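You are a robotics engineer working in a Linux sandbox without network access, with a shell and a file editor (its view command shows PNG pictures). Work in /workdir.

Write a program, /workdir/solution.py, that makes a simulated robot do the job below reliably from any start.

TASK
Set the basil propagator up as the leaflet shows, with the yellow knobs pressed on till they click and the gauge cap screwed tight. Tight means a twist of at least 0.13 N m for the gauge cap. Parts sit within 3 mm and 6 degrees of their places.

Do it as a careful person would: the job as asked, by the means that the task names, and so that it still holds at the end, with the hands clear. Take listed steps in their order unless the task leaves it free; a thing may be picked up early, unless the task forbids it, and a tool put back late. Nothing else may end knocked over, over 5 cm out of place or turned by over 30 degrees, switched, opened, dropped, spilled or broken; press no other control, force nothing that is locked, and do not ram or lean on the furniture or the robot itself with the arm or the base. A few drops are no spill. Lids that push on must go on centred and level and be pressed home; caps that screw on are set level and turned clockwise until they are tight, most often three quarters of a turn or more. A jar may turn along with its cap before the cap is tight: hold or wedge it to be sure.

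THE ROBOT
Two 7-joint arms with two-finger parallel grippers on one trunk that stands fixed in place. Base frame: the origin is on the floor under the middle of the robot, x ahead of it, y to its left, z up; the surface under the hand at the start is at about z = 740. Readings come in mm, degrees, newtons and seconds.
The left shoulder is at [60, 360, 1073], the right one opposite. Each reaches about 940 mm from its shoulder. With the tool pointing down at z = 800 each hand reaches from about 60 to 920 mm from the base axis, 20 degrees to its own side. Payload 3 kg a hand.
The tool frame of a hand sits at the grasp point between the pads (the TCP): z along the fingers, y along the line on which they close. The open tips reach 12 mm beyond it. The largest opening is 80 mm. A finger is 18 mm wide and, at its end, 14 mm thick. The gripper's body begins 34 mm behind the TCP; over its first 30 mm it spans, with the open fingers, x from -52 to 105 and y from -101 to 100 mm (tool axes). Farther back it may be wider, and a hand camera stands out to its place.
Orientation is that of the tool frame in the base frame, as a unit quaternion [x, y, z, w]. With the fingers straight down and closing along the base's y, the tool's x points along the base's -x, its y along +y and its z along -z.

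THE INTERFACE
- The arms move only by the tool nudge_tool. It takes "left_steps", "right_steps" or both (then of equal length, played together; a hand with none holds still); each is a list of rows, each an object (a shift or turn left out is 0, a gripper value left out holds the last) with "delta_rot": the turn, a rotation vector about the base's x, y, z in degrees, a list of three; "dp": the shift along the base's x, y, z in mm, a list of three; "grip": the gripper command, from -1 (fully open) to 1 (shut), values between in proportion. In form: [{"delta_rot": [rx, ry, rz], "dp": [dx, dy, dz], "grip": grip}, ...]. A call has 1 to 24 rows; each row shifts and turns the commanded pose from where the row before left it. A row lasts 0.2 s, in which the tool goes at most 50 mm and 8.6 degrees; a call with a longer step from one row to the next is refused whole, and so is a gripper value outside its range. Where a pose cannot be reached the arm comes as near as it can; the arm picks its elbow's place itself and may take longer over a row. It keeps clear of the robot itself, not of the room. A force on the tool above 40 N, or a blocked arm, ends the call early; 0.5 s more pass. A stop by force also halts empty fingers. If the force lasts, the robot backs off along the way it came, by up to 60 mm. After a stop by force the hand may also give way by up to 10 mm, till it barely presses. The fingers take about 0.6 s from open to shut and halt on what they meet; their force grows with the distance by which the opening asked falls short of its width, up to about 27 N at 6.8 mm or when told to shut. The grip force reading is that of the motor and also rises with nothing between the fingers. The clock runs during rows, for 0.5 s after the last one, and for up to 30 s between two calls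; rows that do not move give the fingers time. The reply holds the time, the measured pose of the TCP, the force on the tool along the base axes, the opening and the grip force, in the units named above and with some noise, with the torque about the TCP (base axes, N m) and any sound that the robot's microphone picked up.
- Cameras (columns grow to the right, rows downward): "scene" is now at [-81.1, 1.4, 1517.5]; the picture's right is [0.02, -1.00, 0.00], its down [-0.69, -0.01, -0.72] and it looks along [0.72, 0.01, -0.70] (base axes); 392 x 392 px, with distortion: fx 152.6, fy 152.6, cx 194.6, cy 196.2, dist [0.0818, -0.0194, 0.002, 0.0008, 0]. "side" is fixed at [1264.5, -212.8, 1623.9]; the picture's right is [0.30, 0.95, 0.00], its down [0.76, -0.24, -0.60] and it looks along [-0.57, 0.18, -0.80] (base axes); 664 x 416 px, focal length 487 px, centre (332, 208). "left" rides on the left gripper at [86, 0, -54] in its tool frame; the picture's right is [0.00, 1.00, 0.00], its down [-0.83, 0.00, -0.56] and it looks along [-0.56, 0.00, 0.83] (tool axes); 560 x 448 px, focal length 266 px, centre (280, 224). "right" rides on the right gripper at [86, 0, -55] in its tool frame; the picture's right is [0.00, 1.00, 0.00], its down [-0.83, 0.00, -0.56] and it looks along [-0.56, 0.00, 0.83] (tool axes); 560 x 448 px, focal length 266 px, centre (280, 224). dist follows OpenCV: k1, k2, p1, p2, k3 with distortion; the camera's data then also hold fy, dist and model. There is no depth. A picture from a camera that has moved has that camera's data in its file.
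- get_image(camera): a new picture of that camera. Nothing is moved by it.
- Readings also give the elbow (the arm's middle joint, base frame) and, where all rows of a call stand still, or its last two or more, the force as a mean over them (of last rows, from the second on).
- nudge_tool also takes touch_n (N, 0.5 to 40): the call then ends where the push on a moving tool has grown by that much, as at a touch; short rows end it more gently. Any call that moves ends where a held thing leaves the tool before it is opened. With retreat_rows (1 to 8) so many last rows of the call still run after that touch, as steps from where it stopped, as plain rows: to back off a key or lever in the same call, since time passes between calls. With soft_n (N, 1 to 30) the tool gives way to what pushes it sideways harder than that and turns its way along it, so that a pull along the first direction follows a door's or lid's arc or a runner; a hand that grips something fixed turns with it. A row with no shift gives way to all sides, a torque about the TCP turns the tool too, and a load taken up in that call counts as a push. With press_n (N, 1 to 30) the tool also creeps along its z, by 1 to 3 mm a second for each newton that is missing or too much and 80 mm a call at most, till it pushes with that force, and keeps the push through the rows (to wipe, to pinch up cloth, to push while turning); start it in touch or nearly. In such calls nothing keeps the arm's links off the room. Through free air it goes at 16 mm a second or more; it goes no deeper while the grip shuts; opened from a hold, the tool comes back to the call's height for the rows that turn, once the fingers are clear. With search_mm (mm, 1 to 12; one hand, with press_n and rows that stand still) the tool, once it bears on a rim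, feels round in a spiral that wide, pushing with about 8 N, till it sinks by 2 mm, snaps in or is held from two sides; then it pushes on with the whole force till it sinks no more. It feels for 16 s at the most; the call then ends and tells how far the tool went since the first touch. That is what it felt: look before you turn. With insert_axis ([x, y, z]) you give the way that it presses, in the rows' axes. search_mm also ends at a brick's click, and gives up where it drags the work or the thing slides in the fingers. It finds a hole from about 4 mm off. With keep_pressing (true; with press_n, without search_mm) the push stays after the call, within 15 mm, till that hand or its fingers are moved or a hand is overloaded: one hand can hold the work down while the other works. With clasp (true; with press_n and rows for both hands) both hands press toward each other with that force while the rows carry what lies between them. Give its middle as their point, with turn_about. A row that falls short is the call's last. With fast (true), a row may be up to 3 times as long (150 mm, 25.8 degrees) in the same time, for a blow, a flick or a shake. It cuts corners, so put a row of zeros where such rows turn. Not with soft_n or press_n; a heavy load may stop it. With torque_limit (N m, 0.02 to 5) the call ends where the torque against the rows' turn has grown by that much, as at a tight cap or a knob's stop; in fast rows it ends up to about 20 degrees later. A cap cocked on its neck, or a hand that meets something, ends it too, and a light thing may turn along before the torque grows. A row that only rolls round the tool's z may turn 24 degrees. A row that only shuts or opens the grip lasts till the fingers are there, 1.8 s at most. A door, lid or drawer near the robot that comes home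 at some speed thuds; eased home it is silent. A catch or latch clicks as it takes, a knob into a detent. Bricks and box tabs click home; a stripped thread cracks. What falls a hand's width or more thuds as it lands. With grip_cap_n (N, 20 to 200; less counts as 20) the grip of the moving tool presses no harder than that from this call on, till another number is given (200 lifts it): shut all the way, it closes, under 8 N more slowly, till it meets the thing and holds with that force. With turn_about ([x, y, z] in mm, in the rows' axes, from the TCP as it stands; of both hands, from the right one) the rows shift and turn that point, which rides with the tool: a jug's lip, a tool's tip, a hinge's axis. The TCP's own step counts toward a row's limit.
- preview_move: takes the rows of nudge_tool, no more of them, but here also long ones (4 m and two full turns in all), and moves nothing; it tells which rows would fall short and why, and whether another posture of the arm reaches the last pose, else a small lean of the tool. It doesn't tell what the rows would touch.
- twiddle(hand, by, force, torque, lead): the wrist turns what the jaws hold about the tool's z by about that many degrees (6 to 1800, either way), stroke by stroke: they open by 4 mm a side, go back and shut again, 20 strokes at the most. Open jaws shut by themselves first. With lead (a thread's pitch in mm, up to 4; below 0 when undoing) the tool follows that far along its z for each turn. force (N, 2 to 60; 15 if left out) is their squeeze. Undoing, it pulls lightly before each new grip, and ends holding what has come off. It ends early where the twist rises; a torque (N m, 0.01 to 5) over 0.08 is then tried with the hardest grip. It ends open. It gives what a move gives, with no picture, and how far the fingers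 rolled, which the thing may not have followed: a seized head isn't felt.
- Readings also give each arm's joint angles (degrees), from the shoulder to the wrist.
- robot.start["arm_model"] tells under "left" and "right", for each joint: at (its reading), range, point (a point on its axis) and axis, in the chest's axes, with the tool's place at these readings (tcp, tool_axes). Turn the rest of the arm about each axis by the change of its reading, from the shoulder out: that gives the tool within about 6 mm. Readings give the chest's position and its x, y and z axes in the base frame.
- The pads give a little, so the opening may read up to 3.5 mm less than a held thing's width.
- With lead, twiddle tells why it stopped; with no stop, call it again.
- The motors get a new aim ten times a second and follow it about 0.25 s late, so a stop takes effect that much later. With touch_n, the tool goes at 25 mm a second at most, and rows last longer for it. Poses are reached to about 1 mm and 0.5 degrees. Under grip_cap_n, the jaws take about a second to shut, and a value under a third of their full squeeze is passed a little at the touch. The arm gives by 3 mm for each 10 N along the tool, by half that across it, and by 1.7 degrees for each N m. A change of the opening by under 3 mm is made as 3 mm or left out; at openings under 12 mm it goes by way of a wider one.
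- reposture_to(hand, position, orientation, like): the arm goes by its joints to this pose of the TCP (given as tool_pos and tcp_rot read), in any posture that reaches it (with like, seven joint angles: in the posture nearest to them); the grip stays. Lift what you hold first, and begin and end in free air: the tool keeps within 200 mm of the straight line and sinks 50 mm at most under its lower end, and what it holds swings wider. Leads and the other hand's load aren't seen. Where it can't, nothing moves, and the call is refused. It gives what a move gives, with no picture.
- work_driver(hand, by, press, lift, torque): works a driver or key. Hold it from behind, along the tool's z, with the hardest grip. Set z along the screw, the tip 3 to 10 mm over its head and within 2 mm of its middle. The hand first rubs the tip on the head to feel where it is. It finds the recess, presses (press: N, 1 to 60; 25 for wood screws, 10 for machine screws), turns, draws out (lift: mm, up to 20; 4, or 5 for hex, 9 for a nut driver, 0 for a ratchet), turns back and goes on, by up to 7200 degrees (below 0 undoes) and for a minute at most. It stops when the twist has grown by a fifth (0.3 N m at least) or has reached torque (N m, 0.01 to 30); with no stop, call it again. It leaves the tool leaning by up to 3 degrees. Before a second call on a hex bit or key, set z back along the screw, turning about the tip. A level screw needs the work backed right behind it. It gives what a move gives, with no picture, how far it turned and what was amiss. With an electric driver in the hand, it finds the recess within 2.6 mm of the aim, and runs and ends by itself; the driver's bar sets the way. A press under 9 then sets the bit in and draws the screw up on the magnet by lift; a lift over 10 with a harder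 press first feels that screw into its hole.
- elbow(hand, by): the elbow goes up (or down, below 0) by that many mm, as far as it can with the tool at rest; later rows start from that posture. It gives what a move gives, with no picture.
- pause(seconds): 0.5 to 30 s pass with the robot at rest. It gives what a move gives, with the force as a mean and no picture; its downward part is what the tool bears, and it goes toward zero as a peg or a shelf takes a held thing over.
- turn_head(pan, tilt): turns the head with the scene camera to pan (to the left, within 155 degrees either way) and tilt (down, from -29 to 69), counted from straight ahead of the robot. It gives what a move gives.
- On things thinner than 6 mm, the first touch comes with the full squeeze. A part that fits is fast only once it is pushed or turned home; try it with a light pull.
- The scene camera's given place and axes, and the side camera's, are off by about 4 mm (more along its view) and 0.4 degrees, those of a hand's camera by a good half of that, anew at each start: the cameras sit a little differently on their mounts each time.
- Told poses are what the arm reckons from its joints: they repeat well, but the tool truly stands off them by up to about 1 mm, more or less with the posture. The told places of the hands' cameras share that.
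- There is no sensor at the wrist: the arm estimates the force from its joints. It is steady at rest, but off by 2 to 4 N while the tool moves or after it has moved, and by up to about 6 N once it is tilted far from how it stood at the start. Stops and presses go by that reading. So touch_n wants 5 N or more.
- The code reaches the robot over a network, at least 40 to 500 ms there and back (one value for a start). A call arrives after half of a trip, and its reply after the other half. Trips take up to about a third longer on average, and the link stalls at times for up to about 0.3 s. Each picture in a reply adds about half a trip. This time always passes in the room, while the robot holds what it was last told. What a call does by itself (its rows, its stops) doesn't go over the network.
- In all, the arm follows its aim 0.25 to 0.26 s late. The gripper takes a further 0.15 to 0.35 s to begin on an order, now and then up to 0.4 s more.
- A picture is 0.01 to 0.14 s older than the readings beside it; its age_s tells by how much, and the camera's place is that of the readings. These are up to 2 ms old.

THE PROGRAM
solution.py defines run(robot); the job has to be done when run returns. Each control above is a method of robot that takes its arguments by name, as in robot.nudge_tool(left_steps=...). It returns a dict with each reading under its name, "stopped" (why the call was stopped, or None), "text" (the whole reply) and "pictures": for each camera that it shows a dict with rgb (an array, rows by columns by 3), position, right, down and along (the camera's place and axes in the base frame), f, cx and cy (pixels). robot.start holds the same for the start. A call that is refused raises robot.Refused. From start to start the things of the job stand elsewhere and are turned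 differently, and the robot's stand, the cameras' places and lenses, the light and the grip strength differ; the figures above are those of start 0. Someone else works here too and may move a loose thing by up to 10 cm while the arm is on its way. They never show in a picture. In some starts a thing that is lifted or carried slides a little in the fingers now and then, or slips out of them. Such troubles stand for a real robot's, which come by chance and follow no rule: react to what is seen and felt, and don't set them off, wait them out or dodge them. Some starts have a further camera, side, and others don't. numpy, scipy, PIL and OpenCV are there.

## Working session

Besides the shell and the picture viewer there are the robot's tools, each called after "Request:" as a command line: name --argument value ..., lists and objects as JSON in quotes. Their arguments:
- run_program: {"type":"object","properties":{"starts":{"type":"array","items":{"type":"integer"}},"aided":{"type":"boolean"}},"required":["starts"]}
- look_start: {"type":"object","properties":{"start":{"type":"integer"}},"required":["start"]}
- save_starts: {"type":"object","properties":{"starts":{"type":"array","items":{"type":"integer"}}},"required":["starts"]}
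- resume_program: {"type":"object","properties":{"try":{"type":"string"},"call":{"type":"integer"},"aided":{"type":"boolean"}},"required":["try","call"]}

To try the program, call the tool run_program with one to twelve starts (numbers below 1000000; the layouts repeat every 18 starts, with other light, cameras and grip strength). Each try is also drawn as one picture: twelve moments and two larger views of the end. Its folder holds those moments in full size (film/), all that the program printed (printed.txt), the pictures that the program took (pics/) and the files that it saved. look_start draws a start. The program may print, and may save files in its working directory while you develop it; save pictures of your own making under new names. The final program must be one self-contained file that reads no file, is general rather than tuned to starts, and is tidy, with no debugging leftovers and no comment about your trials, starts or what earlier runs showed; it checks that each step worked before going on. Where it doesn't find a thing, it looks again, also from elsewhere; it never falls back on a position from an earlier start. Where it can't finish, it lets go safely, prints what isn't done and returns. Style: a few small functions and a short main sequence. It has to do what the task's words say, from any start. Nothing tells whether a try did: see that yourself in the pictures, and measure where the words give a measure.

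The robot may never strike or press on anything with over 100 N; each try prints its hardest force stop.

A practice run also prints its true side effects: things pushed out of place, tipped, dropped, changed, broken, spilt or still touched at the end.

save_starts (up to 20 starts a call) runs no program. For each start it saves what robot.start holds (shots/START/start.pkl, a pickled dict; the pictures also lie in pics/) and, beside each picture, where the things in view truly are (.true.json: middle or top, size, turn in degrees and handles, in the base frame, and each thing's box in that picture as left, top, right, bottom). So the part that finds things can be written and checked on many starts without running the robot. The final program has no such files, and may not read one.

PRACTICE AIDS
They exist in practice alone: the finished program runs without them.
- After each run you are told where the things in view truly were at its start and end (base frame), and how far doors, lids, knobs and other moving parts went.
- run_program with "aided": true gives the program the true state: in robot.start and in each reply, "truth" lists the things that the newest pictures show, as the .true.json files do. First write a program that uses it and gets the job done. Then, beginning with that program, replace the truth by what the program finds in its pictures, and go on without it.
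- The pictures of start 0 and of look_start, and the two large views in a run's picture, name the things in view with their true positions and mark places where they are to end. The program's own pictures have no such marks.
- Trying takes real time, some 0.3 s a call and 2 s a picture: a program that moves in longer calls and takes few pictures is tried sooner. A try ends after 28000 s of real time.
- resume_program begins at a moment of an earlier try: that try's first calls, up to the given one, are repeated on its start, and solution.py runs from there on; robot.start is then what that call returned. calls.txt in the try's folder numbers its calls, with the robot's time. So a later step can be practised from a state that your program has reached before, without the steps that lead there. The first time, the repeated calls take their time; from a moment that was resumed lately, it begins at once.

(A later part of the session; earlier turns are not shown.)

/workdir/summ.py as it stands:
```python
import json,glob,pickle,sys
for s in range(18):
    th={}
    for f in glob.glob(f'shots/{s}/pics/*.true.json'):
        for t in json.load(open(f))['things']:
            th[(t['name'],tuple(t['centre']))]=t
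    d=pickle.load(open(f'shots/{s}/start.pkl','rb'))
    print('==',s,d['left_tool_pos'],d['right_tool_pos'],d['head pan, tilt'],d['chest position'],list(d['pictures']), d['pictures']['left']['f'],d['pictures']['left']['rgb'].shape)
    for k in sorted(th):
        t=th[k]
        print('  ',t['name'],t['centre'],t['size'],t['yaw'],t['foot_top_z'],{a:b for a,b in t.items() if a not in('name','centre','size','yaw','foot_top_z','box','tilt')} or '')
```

View /workdir/v/s0_side.png

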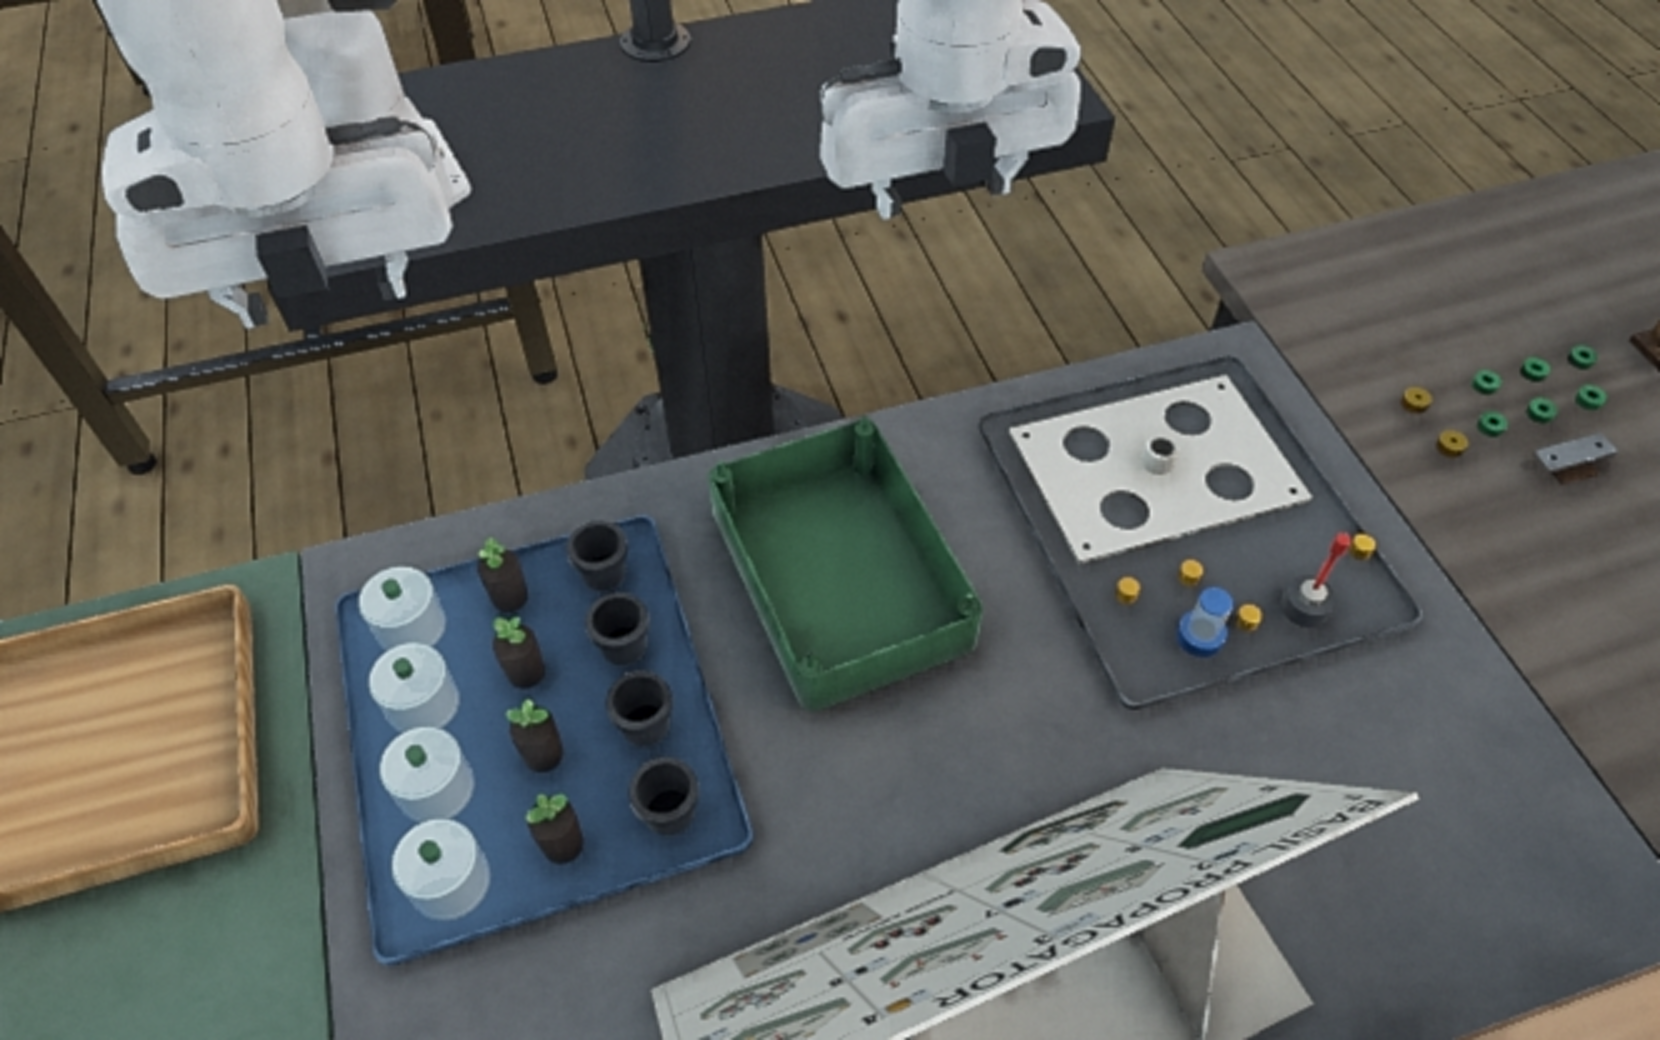

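```bash
cd /workdir; python3 -c "
import pickle,cv2,numpy as np
for c in ['left','right','side','scene']:
  for g in range(2):
    ims=[]
    for s in range(9*g,9*g+9):
        d=pickle.load(open(f'shots/{s}/start.pkl','rb'))
        im=d['pictures'][c]['rgb'][:,:,::-1].copy()
        if c in('left','right'): im=im[::-1,::-1].copy()
        cv2.putText(im,str(s),(5,25),0,0.8,(0,0,255),2)
        ims.append(im)
    cv2.imwrite(f'v/all_{c}{g}.png',np.vstack([np.hstack(ims[i*3:i*3+3]) for i in range(3)]))
"; python3 summ.py | grep -E "==|seedling|dome" | head -90
```

```text
== 0 [522.3, 116.8, 992.4] [546.1, -364.7, 1035.0] [0.9, 44.0] [0.1, -0.1, 1073.0] ['scene', 'right', 'left', 'side'] 265.8 (448, 560, 3)
   basil seedling [635.0, -306.0, 780.0] [34.0, 34.0, 73.0] -179.0 [744.0, 817.0] 
   basil seedling [713.0, -305.0, 780.0] [34.0, 34.0, 73.0] -144.0 [744.0, 817.0] 
   basil seedling [791.0, -303.0, 780.0] [34.0, 34.0, 73.0] -109.0 [744.0, 817.0] 
   basil seedling [869.0, -301.0, 780.0] [34.0, 34.0, 73.0] -74.0 [744.0, 817.0] 
   clear dome [637.0, -391.0, 776.0] [60.0, 58.0, 64.0] -89.0 [744.0, 808.0] 
   clear dome [715.0, -390.0, 776.0] [60.0, 58.0, 64.0] -89.0 [744.0, 808.0] 
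   clear dome [792.0, -388.0, 776.0] [60.0, 58.0, 64.0] -89.0 [744.0, 808.0] 
   clear dome [870.0, -386.0, 776.0] [60.0, 58.0, 64.0] -89.0 [744.0, 808.0] 
   seedling pot [633.0, -224.0, 766.0] [51.0, 51.0, 45.0] -89.0 [744.0, 789.0] 
   seedling pot [711.0, -223.0, 766.0] [51.0, 51.0, 45.0] -89.0 [744.0, 789.0] 
   seedling pot [789.0, -221.0, 766.0] [51.0, 51.0, 45.0] -89.0 [744.0, 789.0] 
   seedling pot [867.0, -219.0, 766.0] [51.0, 51.0, 45.0] -89.0 [744.0, 789.0] 
== 1 [639.8, 160.0, 991.2] [553.1, -423.7, 1083.3] [-7.9, 48.7] [0.0, 0.1, 1073.0] ['scene', 'right', 'left', 'side'] 265.8 (448, 560, 3)
   basil seedling [630.0, -364.0, 780.0] [34.0, 34.0, 73.0] -180.0 [744.0, 817.0] 
   basil seedling [708.0, -364.0, 780.0] [34.0, 34.0, 73.0] -145.0 [744.0, 817.0] 
   basil seedling [786.0, -363.0, 780.0] [34.0, 34.0, 73.0] -110.0 [744.0, 817.0] 
   basil seedling [864.0, -363.0, 780.0] [34.0, 34.0, 73.0] -75.0 [744.0, 817.0] 
   clear dome [630.0, -449.0, 776.0] [60.0, 58.0, 64.0] -90.0 [744.0, 808.0] 
   clear dome [708.0, -449.0, 776.0] [60.0, 58.0, 64.0] -90.0 [744.0, 808.0] 
   clear dome [786.0, -448.0, 776.0] [60.0, 58.0, 64.0] -90.0 [744.0, 808.0] 
   clear dome [864.0, -448.0, 776.0] [60.0, 58.0, 64.0] -90.0 [744.0, 808.0] 
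   seedling pot [630.0, -282.0, 766.0] [51.0, 51.0, 45.0] -90.0 [744.0, 789.0] 
   seedling pot [708.0, -282.0, 766.0] [51.0, 51.0, 45.0] -90.0 [744.0, 789.0] 
   seedling pot [786.0, -281.0, 766.0] [51.0, 51.0, 45.0] -90.0 [744.0, 789.0] 
   seedling pot [864.0, -281.0, 766.0] [51.0, 51.0, 45.0] -90.0 [744.0, 789.0] 
== 2 [481.2, 61.8, 1045.1] [595.4, -367.1, 1021.3] [-1.9, 48.3] [-0.0, 0.1, 1072.9] ['scene', 'right', 'left', 'side'] 265.8 (448, 560, 3)
   basil seedling [619.0, -343.0, 780.0] [34.0, 34.0, 73.0] 177.0 [744.0, 817.0] 
   basil seedling [697.0, -346.0, 780.0] [34.0, 34.0, 73.0] -148.0 [744.0, 817.0] 
   basil seedling [775.0, -350.0, 780.0] [34.0, 34.0, 73.0] -113.0 [744.0, 817.0] 
   basil seedling [853.0, -354.0, 780.0] [34.0, 34.0, 73.0] -78.0 [744.0, 817.0] 
   clear dome [615.0, -428.0, 776.0] [60.0, 58.0, 64.0] -93.0 [744.0, 808.0] 
   clear dome [693.0, -431.0, 776.0] [60.0, 58.0, 64.0] -93.0 [744.0, 808.0] 
   clear dome [771.0, -435.0, 776.0] [60.0, 58.0, 64.0] -93.0 [744.0, 808.0] 
   clear dome [849.0, -439.0, 776.0] [60.0, 58.0, 64.0] -93.0 [744.0, 808.0] 
   seedling pot [623.0, -261.0, 766.0] [51.0, 51.0, 45.0] -93.0 [744.0, 789.0] 
   seedling pot [701.0, -264.0, 766.0] [51.0, 51.0, 45.0] -93.0 [744.0, 789.0] 
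   seedling pot [779.0, -268.0, 766.0] [51.0, 51.0, 45.0] -93.0 [744.0, 789.0] 
   seedling pot [857.0, -272.0, 766.0] [51.0, 51.0, 45.0] -93.0 [744.0, 789.0] 
== 3 [627.6, 142.5, 1096.6] [325.5, -684.9, 992.2] [-1.5, 36.2] [-0.1, 0.1, 1073.0] ['scene', 'right', 'left', 'side'] 265.8 (448, 560, 3)
   basil seedling [601.0, -303.0, 780.0] [34.0, 34.0, 73.0] -177.0 [744.0, 817.0] 
   basil seedling [679.0, -299.0, 780.0] [34.0, 34.0, 73.0] -142.0 [744.0, 817.0] 
   basil seedling [757.0, -295.0, 780.0] [34.0, 34.0, 73.0] -107.0 [744.0, 817.0] 
   basil seedling [835.0, -291.0, 780.0] [34.0, 34.0, 73.0] -72.0 [744.0, 817.0] 
   clear dome [606.0, -388.0, 776.0] [60.0, 58.0, 64.0] -87.0 [744.0, 808.0] 
   clear dome [684.0, -384.0, 776.0] [60.0, 58.0, 64.0] -87.0 [744.0, 808.0] 
   clear dome [761.0, -380.0, 776.0] [60.0, 58.0, 64.0] -87.0 [744.0, 808.0] 
   clear dome [839.0, -376.0, 776.0] [60.0, 58.0, 64.0] -87.0 [744.0, 808.0] 
   seedling pot [597.0, -222.0, 766.0] [51.0, 51.0, 45.0] -87.0 [744.0, 789.0] 
   seedling pot [675.0, -218.0, 766.0] [51.0, 51.0, 45.0] -87.0 [744.0, 789.0] 
   seedling pot [753.0, -214.0, 766.0] [51.0, 51.0, 45.0] -87.0 [744.0, 789.0] 
   seedling pot [831.0, -210.0, 766.0] [51.0, 51.0, 45.0] -87.0 [744.0, 789.0] 
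== 4 [642.4, 244.5, 1065.6] [482.4, -244.2, 1090.9] [4.1, 56.6] [-0.1, 0.2, 1073.2] ['scene', 'right', 'left', 'side'] 265.8 (448, 560, 3)
   basil seedling [588.0, -306.0, 780.0] [34.0, 34.0, 73.0] -179.0 [744.0, 817.0] 
   basil seedling [666.0, -305.0, 780.0] [34.0, 34.0, 73.0] -144.0 [744.0, 817.0] 
   basil seedling [744.0, -304.0, 780.0] [34.0, 34.0, 73.0] -109.0 [744.0, 817.0] 
   basil seedling [822.0, -302.0, 780.0] [34.0, 34.0, 73.0] -74.0 [744.0, 817.0] 
   clear dome [589.0, -391.0, 776.0] [60.0, 58.0, 64.0] -89.0 [744.0, 808.0] 
   clear dome [667.0, -390.0, 776.0] [60.0, 58.0, 64.0] -89.0 [744.0, 808.0] 
   clear dome [745.0, -389.0, 776.0] [60.0, 58.0, 64.0] -89.0 [744.0, 808.0] 
   clear dome [823.0, -387.0, 776.0] [60.0, 58.0, 64.0] -89.0 [744.0, 808.0] 
   seedling pot [586.0, -224.0, 766.0] [51.0, 51.0, 45.0] -89.0 [744.0, 789.0] 
   seedling pot [664.0, -223.0, 766.0] [51.0, 51.0, 45.0] -89.0 [744.0, 789.0] 
   seedling pot [742.0, -222.0, 766.0] [51.0, 51.0, 45.0] -89.0 [744.0, 789.0] 
   seedling pot [820.0, -220.0, 766.0] [51.0, 51.0, 45.0] -89.0 [744.0, 789.0] 
== 5 [631.9, 173.8, 1079.9] [314.1, -694.1, 1000.0] [-3.2, 34.2] [-0.1, 0.1, 1073.0] ['scene', 'right', 'left', 'side'] 265.8 (448, 560, 3)
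   basil seedling [618.0, -355.0, 780.0] [34.0, 34.0, 73.0] -176.0 [744.0, 817.0] 
   basil seedling [695.0, -349.0, 780.0] [34.0, 34.0, 73.0] -141.0 [744.0, 817.0] 
   basil seedling [773.0, -343.0, 780.0] [34.0, 34.0, 73.0] -106.0 [744.0, 817.0] 
   basil seedling [851.0, -337.0, 780.0] [34.0, 34.0, 73.0] -71.0 [744.0, 817.0] 
   clear dome [624.0, -440.0, 776.0] [60.0, 58.0, 64.0] -86.0 [744.0, 808.0] 
   clear dome [702.0, -434.0, 776.0] [60.0, 58.0, 64.0] -86.0 [744.0, 808.0] 
   clear dome [780.0, -428.0, 776.0] [60.0, 58.0, 64.0] -86.0 [744.0, 808.0] 
   clear dome [858.0, -422.0, 776.0] [60.0, 58.0, 64.0] -86.0 [744.0, 808.0] 
   seedling pot [611.0, -274.0, 766.0] [51.0, 51.0, 45.0] -86.0 [744.0, 789.0] 
   seedling pot [689.0, -268.0, 766.0] [51.0, 51.0, 45.0] -86.0 [744.0, 789.0] 
   seedling pot [767.0, -261.0, 766.0] [51.0, 51.0, 45.0] -86.0 [744.0, 789.0] 
   seedling pot [845.0, -255.0, 766.0] [51.0, 51.0, 45.0] -86.0 [744.0, 789.0] 
== 6 [431.8, 555.0, 1067.7] [505.0, -401.9, 999.5] [-1.2, 48.5] [-0.1, 0.1, 1072.9] ['scene', 'right', 'left', 'side'] 265.8 (448, 560, 3)
   basil seedling [615.0, -393.0, 780.0] [34.0, 34.0, 73.0] 177.0 [744.0, 817.0] 
   basil seedling [693.0, -397.0, 780.0] [34.0, 34.0, 73.0] -148.0 [744.0, 817.0] 
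   basil seedling [771.0, -402.0, 780.0] [34.0, 34.0, 73.0] -113.0 [744.0, 817.0] 
   basil seedling [849.0, -406.0, 780.0] [34.0, 34.0, 73.0] -78.0 [744.0, 817.0] 
   clear dome [610.0, -478.0, 776.0] [60.0, 58.0, 64.0] -93.0 [744.0, 808.0] 
   clear dome [688.0, -482.0, 776.0] [60.0, 58.0, 64.0] -93.0 [744.0, 808.0] 
   clear dome [766.0, -487.0, 776.0] [60.0, 58.0, 64.0] -93.0 [744.0, 808.0] 
   clear dome [844.0, -491.0, 776.0] [60.0, 58.0, 64.0] -93.0 [744.0, 808.0] 
   seedling pot [620.0, -311.0, 766.0] [51.0, 51.0, 45.0] -93.0 [744.0, 789.0] 
   seedling pot [698.0, -315.0, 766.0] [51.0, 51.0, 45.0] -93.0 [744.0, 789.0] 
   seedling pot [776.0, -320.0, 766.0] [51.0, 51.0, 45.0] -93.0 [744.0, 789.0] Exception ignored on flushing sys.stdout:
BrokenPipeError: [Errno 32] Broken pipe
```

View /workdir/v/all_side0.png

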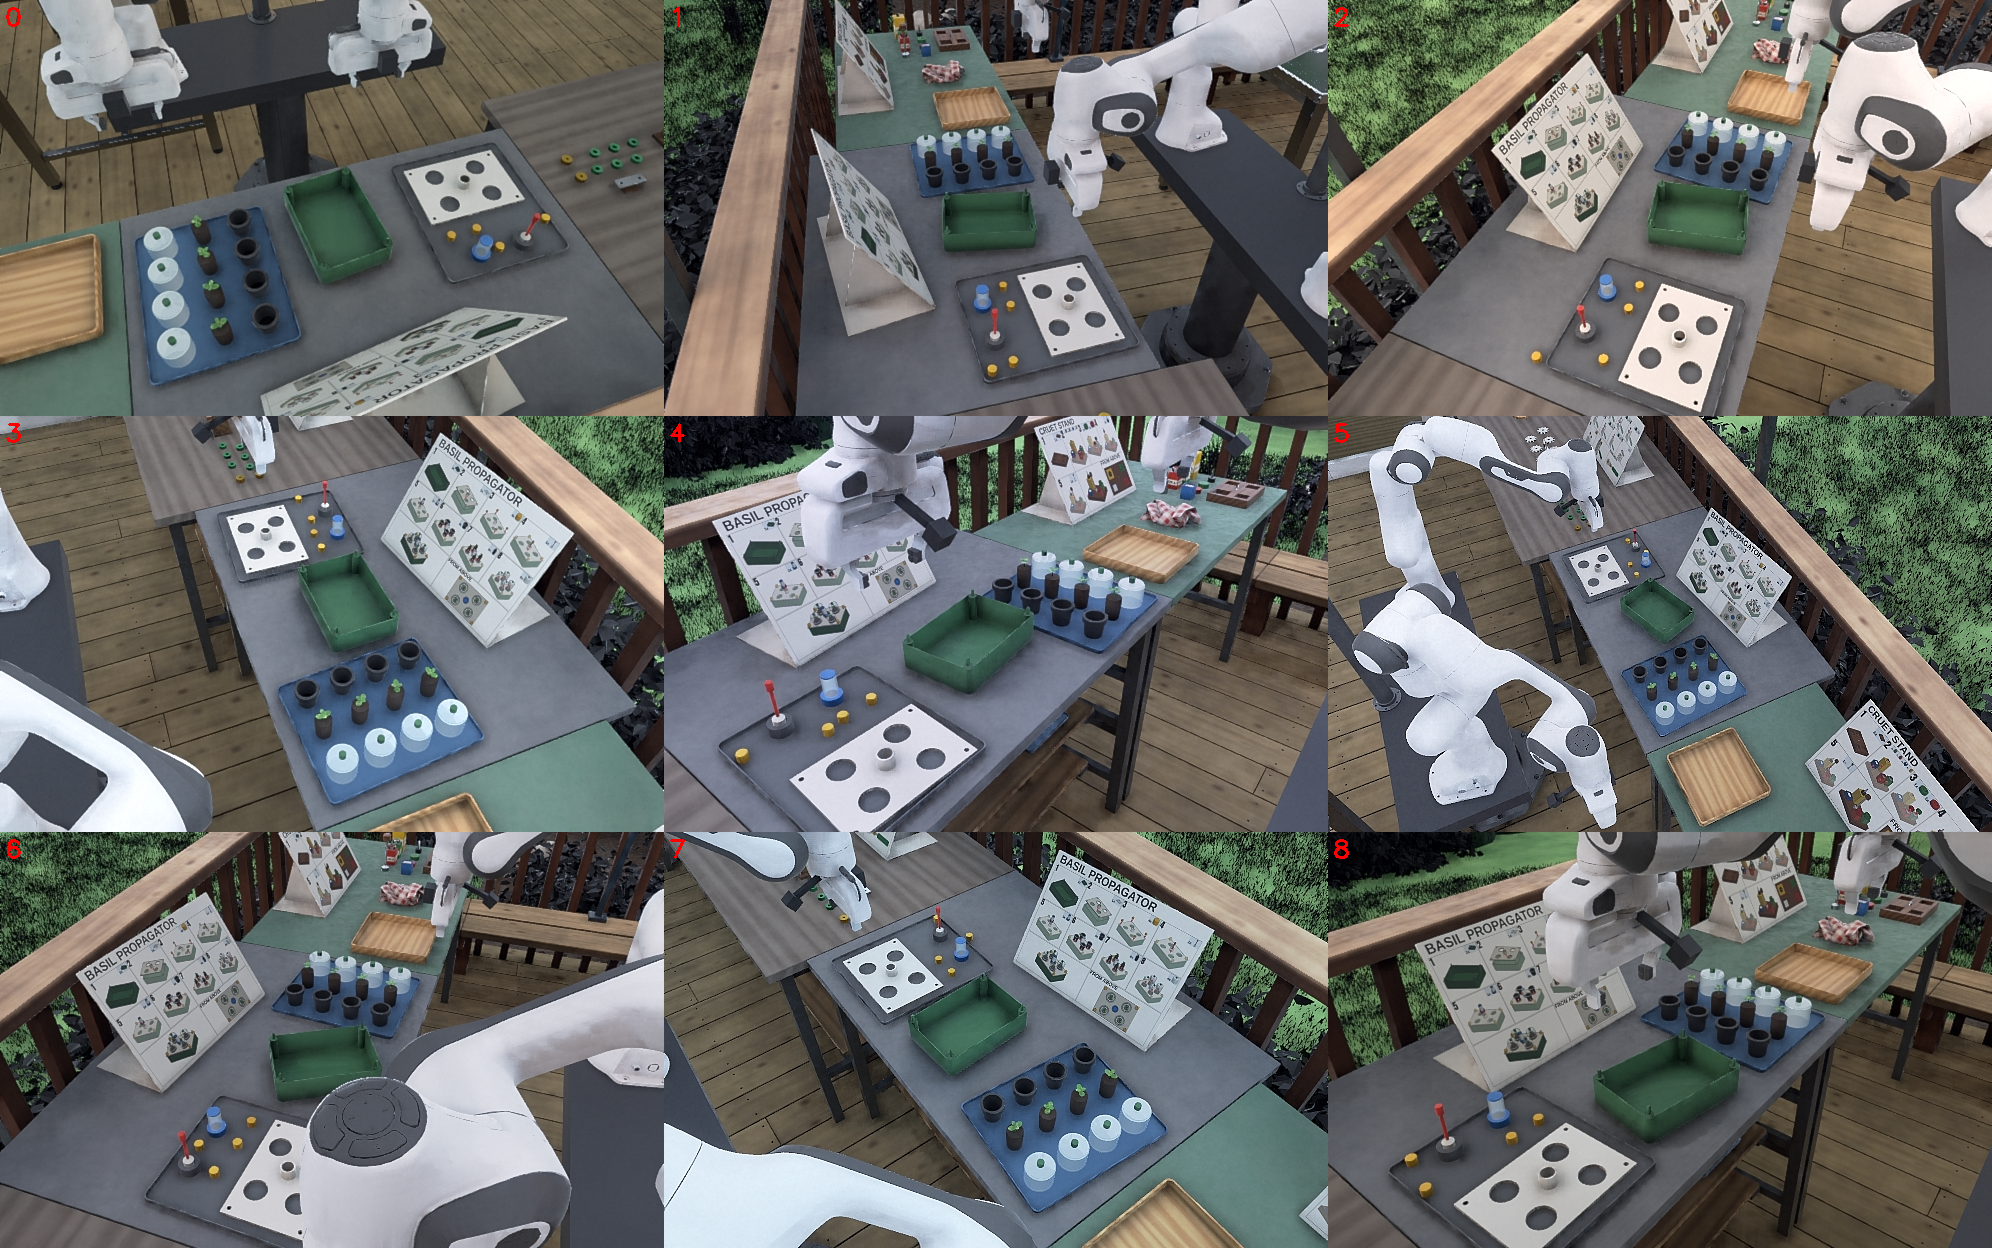

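View /workdir/v/all_left1.png

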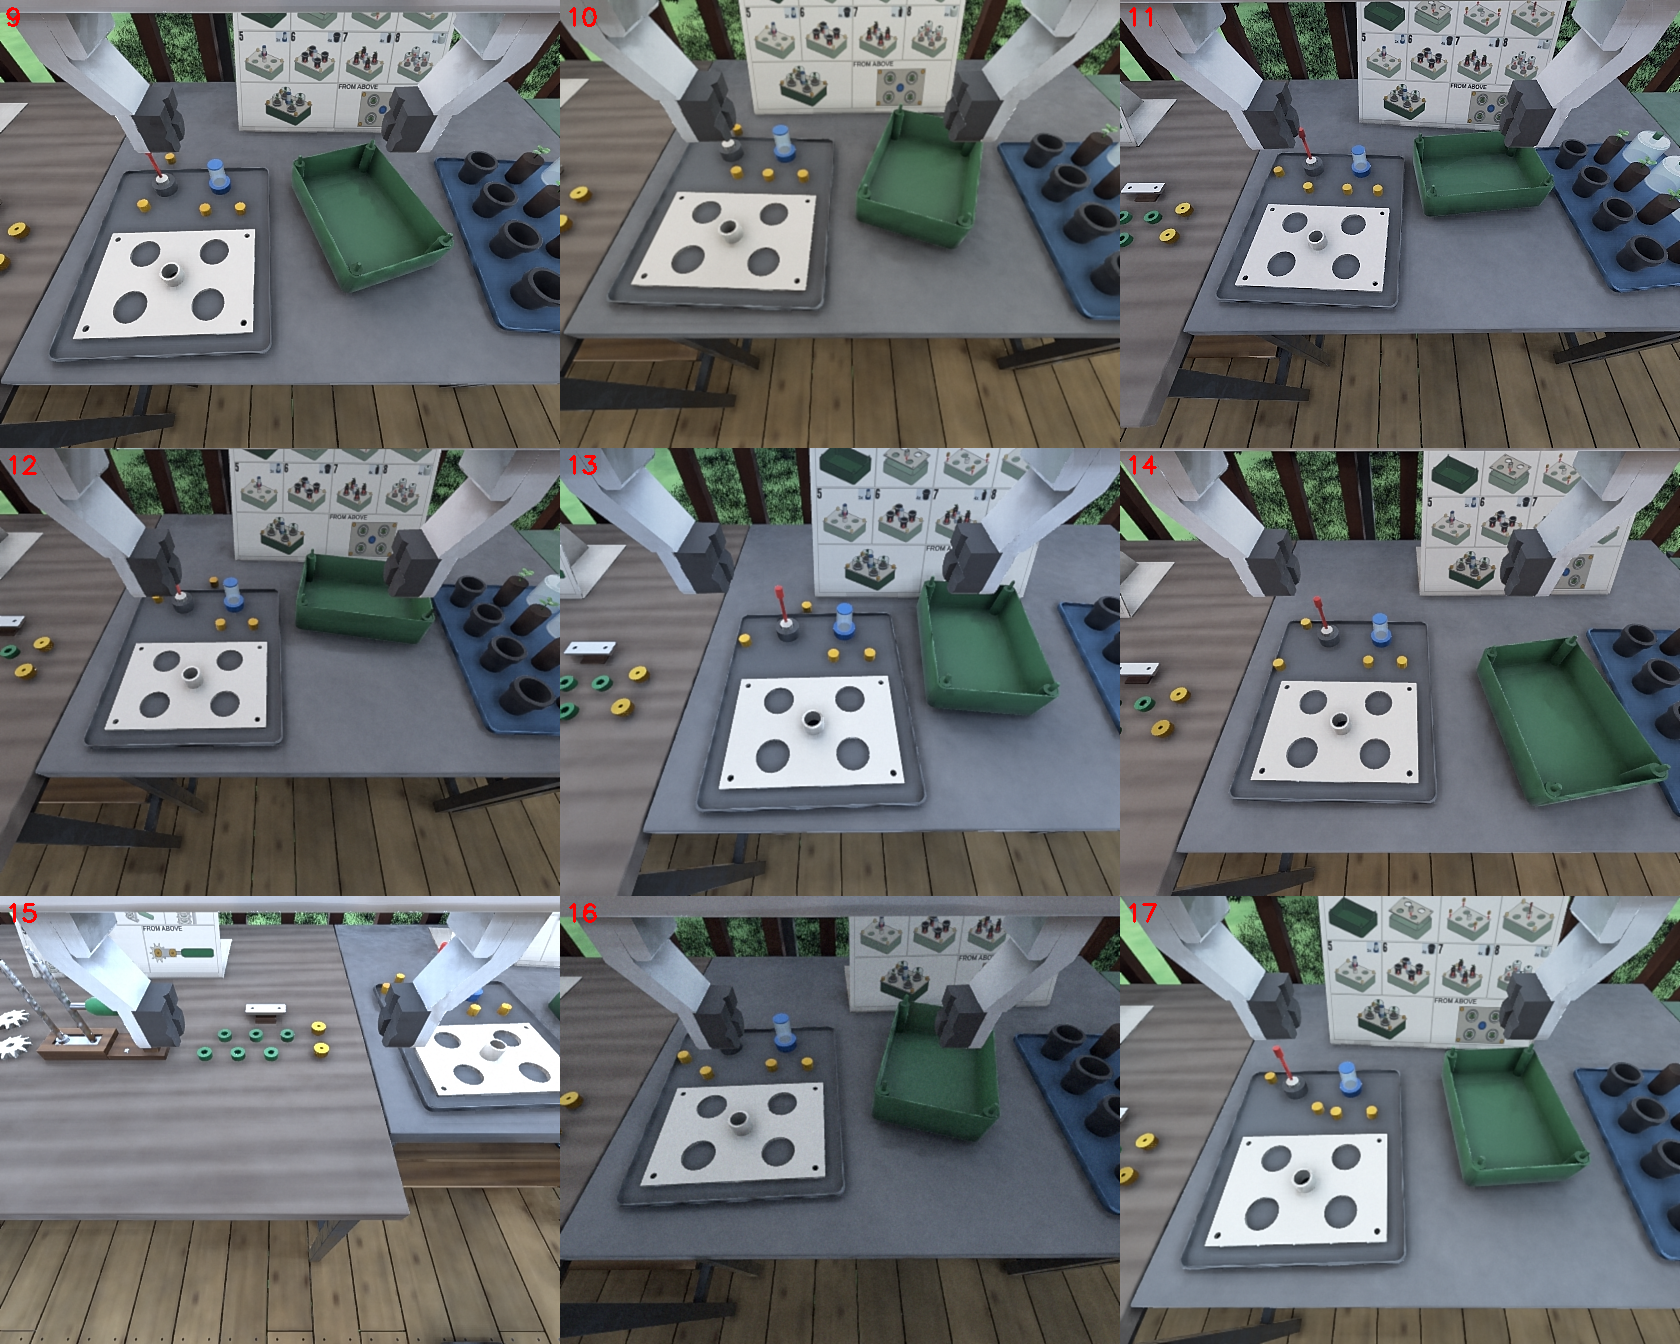

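```bash
cd /workdir; cat > lib0.py <<'E'
import numpy as np, cv2, pickle, json
from scipy.spatial.transform import Rotation as Rot
DOWN=np.array([[-1.,0,0],[0,1,0],[0,0,-1]])
def rz(d): return Rot.from_euler('z',d,degrees=True).as_matrix()
def ry(d): return Rot.from_euler('y',d,degrees=True).as_matrix()
def rx(d): return Rot.from_euler('x',d,degrees=True).as_matrix()
def down(yaw=0,pitch=0): return rz(yaw)@ry(-pitch)@DOWN
CAM=np.array([86.,0,-54])
class Bot:
    def __init__(s,robot):
        s.r=robot; s.last=robot.start; s.n=0
    def pose(s,h): return np.array(s.last[h+'_tool_pos']),Rot.from_quat(s.last[h+'_tcp_rot']).as_matrix()
    def take(s,rep):
        if 'left_tool_pos' in rep: s.last=rep
        return rep
    def rows(s,h,p,R,step=45,turn=8,grip=None):
        p0,R0=s.pose(h)
        dp=np.array(p)-p0; rv=Rot.from_matrix(R@R0.T).as_rotvec(degrees=True)
        n=int(max(1,np.ceil(np.linalg.norm(dp)/step),np.ceil(np.linalg.norm(rv)/turn)))
        row={'dp':(dp/n).tolist(),'delta_rot':(rv/n).tolist()}
        if grip is not None: row['grip']=grip
        return [dict(row) for _ in range(n)]
    def nudge(s,h,rows,**k):
        for i in range(0,len(rows),24):
            rep=s.take(s.r.nudge_tool(**{h+'_steps':rows[i:i+24]},**k))
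            if rep['stopped']: print('STOP',rep['stopped']); break
        return rep
    def go(s,h,p,R,step=45,turn=8,grip=None,**k):
        rep=s.nudge(h,s.rows(h,p,R,step,turn,grip),**k)
        q,Q=s.pose(h)
        print(h,'go',np.round(p,1),'err',np.round(q-p,1),np.round(Rot.from_matrix(Q@R.T).as_rotvec(degrees=True),1),'F',rep[h+'_force'],'w',rep[h+'_gripper_width'],'t',rep['clock'],list(rep.get('pictures',{})))
        return rep
    def shot(s,c,name):
        rep=s.r.get_image(camera=c)
        pickle.dump(rep,open(name+'.pkl','wb'))
        return rep['pictures'][c]
E
python3 - <<'E'
import pickle,numpy as np
d=pickle.load(open('/workdir/shots/17/start.pkl','rb'))
p=d['pictures']['left']
def ray(u,v): return p['along']+p['right']*(u-p['cx'])/p['f']+p['down']*(v-p['cy'])/p['f']
for (U,V) in [(1331-1120,1042-896),(1555-1120,1049-896)]:
    r=ray(559-U,447-V); print(p['position']+r*(740-p['position'][2])/r[2])
E
cat lib0.py > solution.py; cat >> solution.py <<'E'
def run(robot):
    b=Bot(robot)
    rep=b.go('right',[480,-450,1050],down())
    print(rep['text']); print(rep.keys())
    h='left'
    for i,(c,pitch) in enumerate([([720,-30,1030],30),([830,70,1030],30),([830,-130,1030],30),([800,70,960],25),([800,-130,960],25)]):
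        R=down(0,pitch)
        b.go(h,np.array(c)-R@CAM,R)
        b.shot(h,f'leaf{i}')
    print(b.r.get_image(camera='left').keys())
    print(b.r.preview_move(left_steps=[{'dp':[300,0,0]}]))
E
```

```text
[984.57151923 259.93783792 740.        ]
[ 961.10285659 -210.77716598  740.        ]
```

Request:
run_program --starts '[0]' --aided true

```text
start 0: the program ran to its end; ended at 12 s after 13 calls; force stops 0; side effects: none; picture: runs/003_start0/film.png
truly, at the start (base frame, mm): propagator tank middle [698.0, -28.0, 778.0], turned -175.0 degrees; planting deck middle [670.0, 291.0, 758.0], turned -90.0 degrees; level float middle [850.0, 341.0, 796.0], turned -90.0 degrees; seedling pot middle [633.0, -224.0, 766.0], turned -89.0 degrees; basil seedling middle [635.0, -306.0, 780.0], turned -179.0 degrees; clear dome middle [637.0, -391.0, 776.0], turned -89.0 degrees; seedling pot middle [711.0, -223.0, 766.0], turned -89.0 degrees; basil seedling middle [713.0, -305.0, 780.0], turned -144.0 degrees; clear dome middle [715.0, -390.0, 776.0], turned -89.0 degrees; seedling pot middle [789.0, -221.0, 766.0], turned -89.0 degrees; basil seedling middle [791.0, -303.0, 780.0], turned -109.0 degrees; clear dome middle [792.0, -388.0, 776.0], turned -89.0 degrees; seedling pot middle [867.0, -219.0, 766.0], turned -89.0 degrees; basil seedling middle [869.0, -301.0, 780.0], turned -74.0 degrees; clear dome middle [870.0, -386.0, 776.0], turned -89.0 degrees; locking knob middle [813.0, 418.0, 751.0], turned -135.0 degrees
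truly, at the end (base frame, mm): propagator tank middle [698.0, -28.0, 778.0], turned -175.0 degrees; planting deck middle [670.0, 291.0, 758.0], turned -90.0 degrees; level float middle [850.0, 341.0, 796.0], turned -90.0 degrees; seedling pot middle [633.0, -224.0, 766.0], turned -89.0 degrees; basil seedling middle [635.0, -306.0, 780.0], turned -179.0 degrees; clear dome middle [637.0, -391.0, 776.0], turned -89.0 degrees; seedling pot middle [711.0, -223.0, 766.0], turned -89.0 degrees; basil seedling middle [713.0, -305.0, 780.0], turned -144.0 degrees; clear dome middle [715.0, -390.0, 776.0], turned -89.0 degrees; seedling pot middle [789.0, -221.0, 766.0], turned -89.0 degrees; basil seedling middle [791.0, -303.0, 780.0], turned -109.0 degrees; clear dome middle [792.0, -388.0, 776.0], turned -89.0 degrees; seedling pot middle [867.0, -219.0, 766.0], turned -89.0 degrees; basil seedling middle [869.0, -301.0, 780.0], turned -74.0 degrees; clear dome middle [870.0, -386.0, 776.0], turned -89.0 degrees; locking knob middle [813.0, 418.0, 751.0], turned -135.0 degrees
last pose from here)', 'left hand would fall short': 'row 1 (row 1: the arm is stretched; short by 300.0 mm and 0.0 degrees; no clear posture reaches the last pose from here)', 'truth': [{'name': 'propagator tank', 'centre': [698.0, -28.0, 778.0], 'size': [230.0, 160.0, 76.0], 'yaw': -175.0, 'tilt': 0, 'foot_top_z': [740.0, 816.0]}, {'name': 'planting deck', 'centre': [670.0, 291.0, 758.0], 'size': [230.0, 160.0, 28.0], 'yaw': -90.0, 'tilt': 0, 'foot_top_z': [744.0, 772.0]}, {'name': 'level float', 'centre': [850.0, 341.0, 796.0], 'size': [20.0, 20.0, 98.0], 'yaw': -90.0, 'tilt': 0, 'foot_top_z': [747.0, 845.0]}, {'name': 'seedling pot', 'centre': [633.0, -224.0, 766.0], 'size': [51.0, 51.0, 45.0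], 'yaw': -89.0, 'tilt': 0, 'foot_top_z': [744.0, 789.0]}, {'name': 'basil seedling', 'centre': [635.0, -306.0, 780.0], 'size': [34.0, 34.0, 73.0], 'yaw': -179.0, 'tilt': 0, 'foot_top_z': [744.0, 817.0]}, {'name': 'clear dome', 'centre': [637.0, -391.0, 776.0], 'size': [60.0, 58.0, 64.0], 'yaw': -89.0, 'tilt': 0, 'foot_top_z': [744.0, 808.0]}, {'name': 'seedling pot', 'centre': [711.0, -223.0, 766.0], 'size': [51.0, 51.0, 45.0], 'yaw': -89.0, 'tilt': 0, 'foot_top_z': [744.0, 789.0]}, {'name': 'basil seedling', 'centre': [713.0, -305.0, 780.0], 'size': [34.0, 34.0, 73.0], 'yaw': -144.0, 'tilt': 0, 'foot_top_z': [744.0, 817.0]}, {'name': 'clear dome', 'centre': [715.0, -390.0, 776.0], 'size': [60.0, 58.0, 64.0], 'yaw': -89.0, 'tilt': 0, 'foot_top_z': [744.0, 808.0]}, {'name': 'seedling pot', 'centre': [789.0, -221.0, 766.0], 'size': [51.0, 51.0, 45.0], 'yaw': -89.0, 'tilt': 0, 'foot_top_z': [744.0, 789.0]}, {'name': 'basil seedling', 'centre': [791.0, -303.0, 780.0], 'size': [34.0, 34.0, 73.0], 'yaw': -109.0, 'tilt': 0, 'foot_top_z': [744.0, 817.0]}, {'name': 'clear dome', 'centre': [792.0, -388.0, 776.0], 'size': [60.0, 58.0, 64.0], 'yaw': -89.0, 'tilt': 0, 'foot_top_z': [744.0, 808.0]}, {'name': 'seedling pot', 'centre': [867.0, -219.0, 766.0], 'size': [51.0, 51.0, 45.0], 'yaw': -89.0, 'tilt': 0, 'foot_top_z': [744.0, 789.0]}, {'name': 'basil seedling', 'centre': [869.0, -301.0, 780.0], 'size': [34.0, 34.0, 73.0], 'yaw': -74.0, 'tilt': 0, 'foot_top_z': [744.0, 817.0]}, {'name': 'clear dome', 'centre': [870.0, -386.0, 776.0], 'size': [60.0, 58.0, 64.0], 'yaw': -89.0, 'tilt': 0, 'foot_top_z': [744.0, 808.0]}, {'name': 'locking knob', 'centre': [813.0, 418.0, 751.0], 'size': [18.0, 18.0, 15.0], 'yaw': -135.0, 'tilt': 0, 'foot_top_z': [744.0, 759.0]}], 'pictures': {}}
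```

```bash
cd /workdir/runs/003_start0; ls . pics film; cut -c1-600 printed.txt; cat calls.txt | cut -c1-200
```

```text
.:
calls.txt
film
film.png
leaf0.pkl
leaf1.pkl
leaf2.pkl
leaf3.pkl
leaf4.pkl
pics
printed.txt
solution.py

film:
00_0s.png
01_0s.png
02_6s.png
03_6s.png
04_6s.png
05_6s.png
06_11s.png
07_11s.png
08_11s.png
09_11s.png
10_12s.png
11_12s.png

pics:
000_left.json
000_left.png
000_right.json
000_right.png
000_scene.json
000_scene.png
000_side.json
000_side.png
003_left.json
003_left.png
006_left.json
006_left.png
008_left.json
008_left.png
010_left.json
010_left.png
012_left.json
012_left.png
014_left.json
014_left.png
right go [ 480 -450 1050] err [0.1 0.6 0. ] [ 0.1 -0.1 -0.1] F [1.1, 0.8, 0.7] w 80.0 t 1.3 []
clock: 1.3
left_tool_pos: [522.4, 116.8, 992.2]
left_tcp_rot: [0.0, 1.0, 0.0, 0.0]
left_force: [1.3, -0.2, 2.5]
left_torque: [0.18, 0.33, -0.12]
left_gripper_width: 80.0
left_grip_force: 0.0
left_joint angles: [23.4, 1.3, 4.4, 129.4, -0.1, 49.3, 27.8]
left_elbow: [139.0, 319.0, 1387.0]
right_tool_pos: [480.1, -449.4, 1050.0]
right_tcp_rot: [0.001, 1.0, 0.001, 0.001]
right_force: [1.1, 0.8, 0.7]
right_torque: [0.14, 0.08, -0.09]
right_gripper_width: 80.0
right_grip_force: 0.1
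right_joint angles: [-5.9, -19.1, -5.9, 142.3, -2.1, 56.7, -10.3]
right_elbow: [33.0, -366.1, 1397.9]
right joints allow a turn about the tool's z of: [140.0, -240.0]
chest position: [0.2, -0.1, 1073.0]
chest axes: [[1.0, 0.0, -0.0001], [0.0, 1.0, 0.0], [0.0001, 0.0, 1.0]]
head pan, tilt: [0.9, 44.0]
dict_keys(['stopped', 'text', 'clock', 'left_tool_pos', 'left_tcp_rot', 'left_force', 'left_torque', 'left_gripper_width', 'left_grip_force', 'left_joint angles', 'left_elbow', 'right_tool_pos', 'right_tcp_rot', 'right_force', 'right_torque', 'right_gripper_width', 'right_grip_force', 'right_joint angles', 'right_elbow', "right joints allow a turn about the tool's z of", 'chest position', 'chest axes', 'head pan, tilt', 'truth', 'pictures'])
left go [ 821.5  -30.  1026.2] err [-0.3 -0.5  0.7] [ 0.1  0.2 -0.2] F [1.5, 1.3, 1.6] w 80.0 t 3.8 []
left go [ 931.5   70.  1026.2] err [-50.2 -44.2  -0. ] [-0.1 -0.1  0.2] F [-0.2, 0.3, -0.3] w 80.0 t 5.9 []
left go [ 931.5 -130.  1026.2] err [-50.3 154.7  -0.2] [-0.1 -0.2  0.2] F [0.6, 0.2, 0.4] w 80.0 t 7.5 []
left go [900.8  70.  947.4] err [-12.8 -24.1  43.3] [-0.  -3.1  0.2] F [1.4, -0.3, 1.4] w 80.0 t 9.3 []
left go [ 900.8 -130.   947.4] err [-13.9 172.9  42.6] [-0.  -3.1  0.2] F [2.1, 1.4, 1.7] w 80.0 t 10.7 []
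dict_keys(['stopped', 'text', 'taken', 'truth', 'pictures'])
{'stopped': None, 'text': 'left hand would fall short: row 1 (row 1: the arm is stretched; short by 300.0 mm and 0.0 degrees; no clear posture reaches the last pose from here)', 'left hand would fall short': 'row 1 (row 1: the arm is stretched; short by 300.0 mm and 0.0 degrees; no clear posture reaches the last pose from here)', 'truth': [{'name': 'propagator tank', 'centre': [698.0, -28.0, 778.0], 'size': [230.0, 160.0, 76.0], 'yaw': -175.0, 'tilt': 0, 'foot_top_z': [740.0, 816.0]}, {'name': 'planting deck', 'centre': [670.0, 291.0, 758.0], 'size': [230.0, 160.0, 28.0], 'yaw': -90.0, 'tilt':
1 1.3 s nudge_tool
2 3.8 s nudge_tool
3 4.2 s get_image
4 5.9 s nudge_tool
5 6.3 s get_image
6 7.5 s nudge_tool
7 7.8 s get_image
8 9.3 s nudge_tool
9 9.6 s get_image
10 10.7 s nudge_tool
11 11.1 s get_image
12 11.6 s get_image
13 12.1 s preview_move
```

```bash
cd /workdir; python3 -c "
import pickle,cv2,numpy as np
for i in [0,1,3]:
    p=pickle.load(open(f'runs/003_start0/leaf{i}.pkl','rb'))['pictures']['left']
    cv2.imwrite(f'v/leaf{i}.png',cv2.resize(p['rgb'][::-1,::-1,::-1],None,fx=3,fy=3,interpolation=cv2.INTER_CUBIC))
"
```

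```text
(no output)
```

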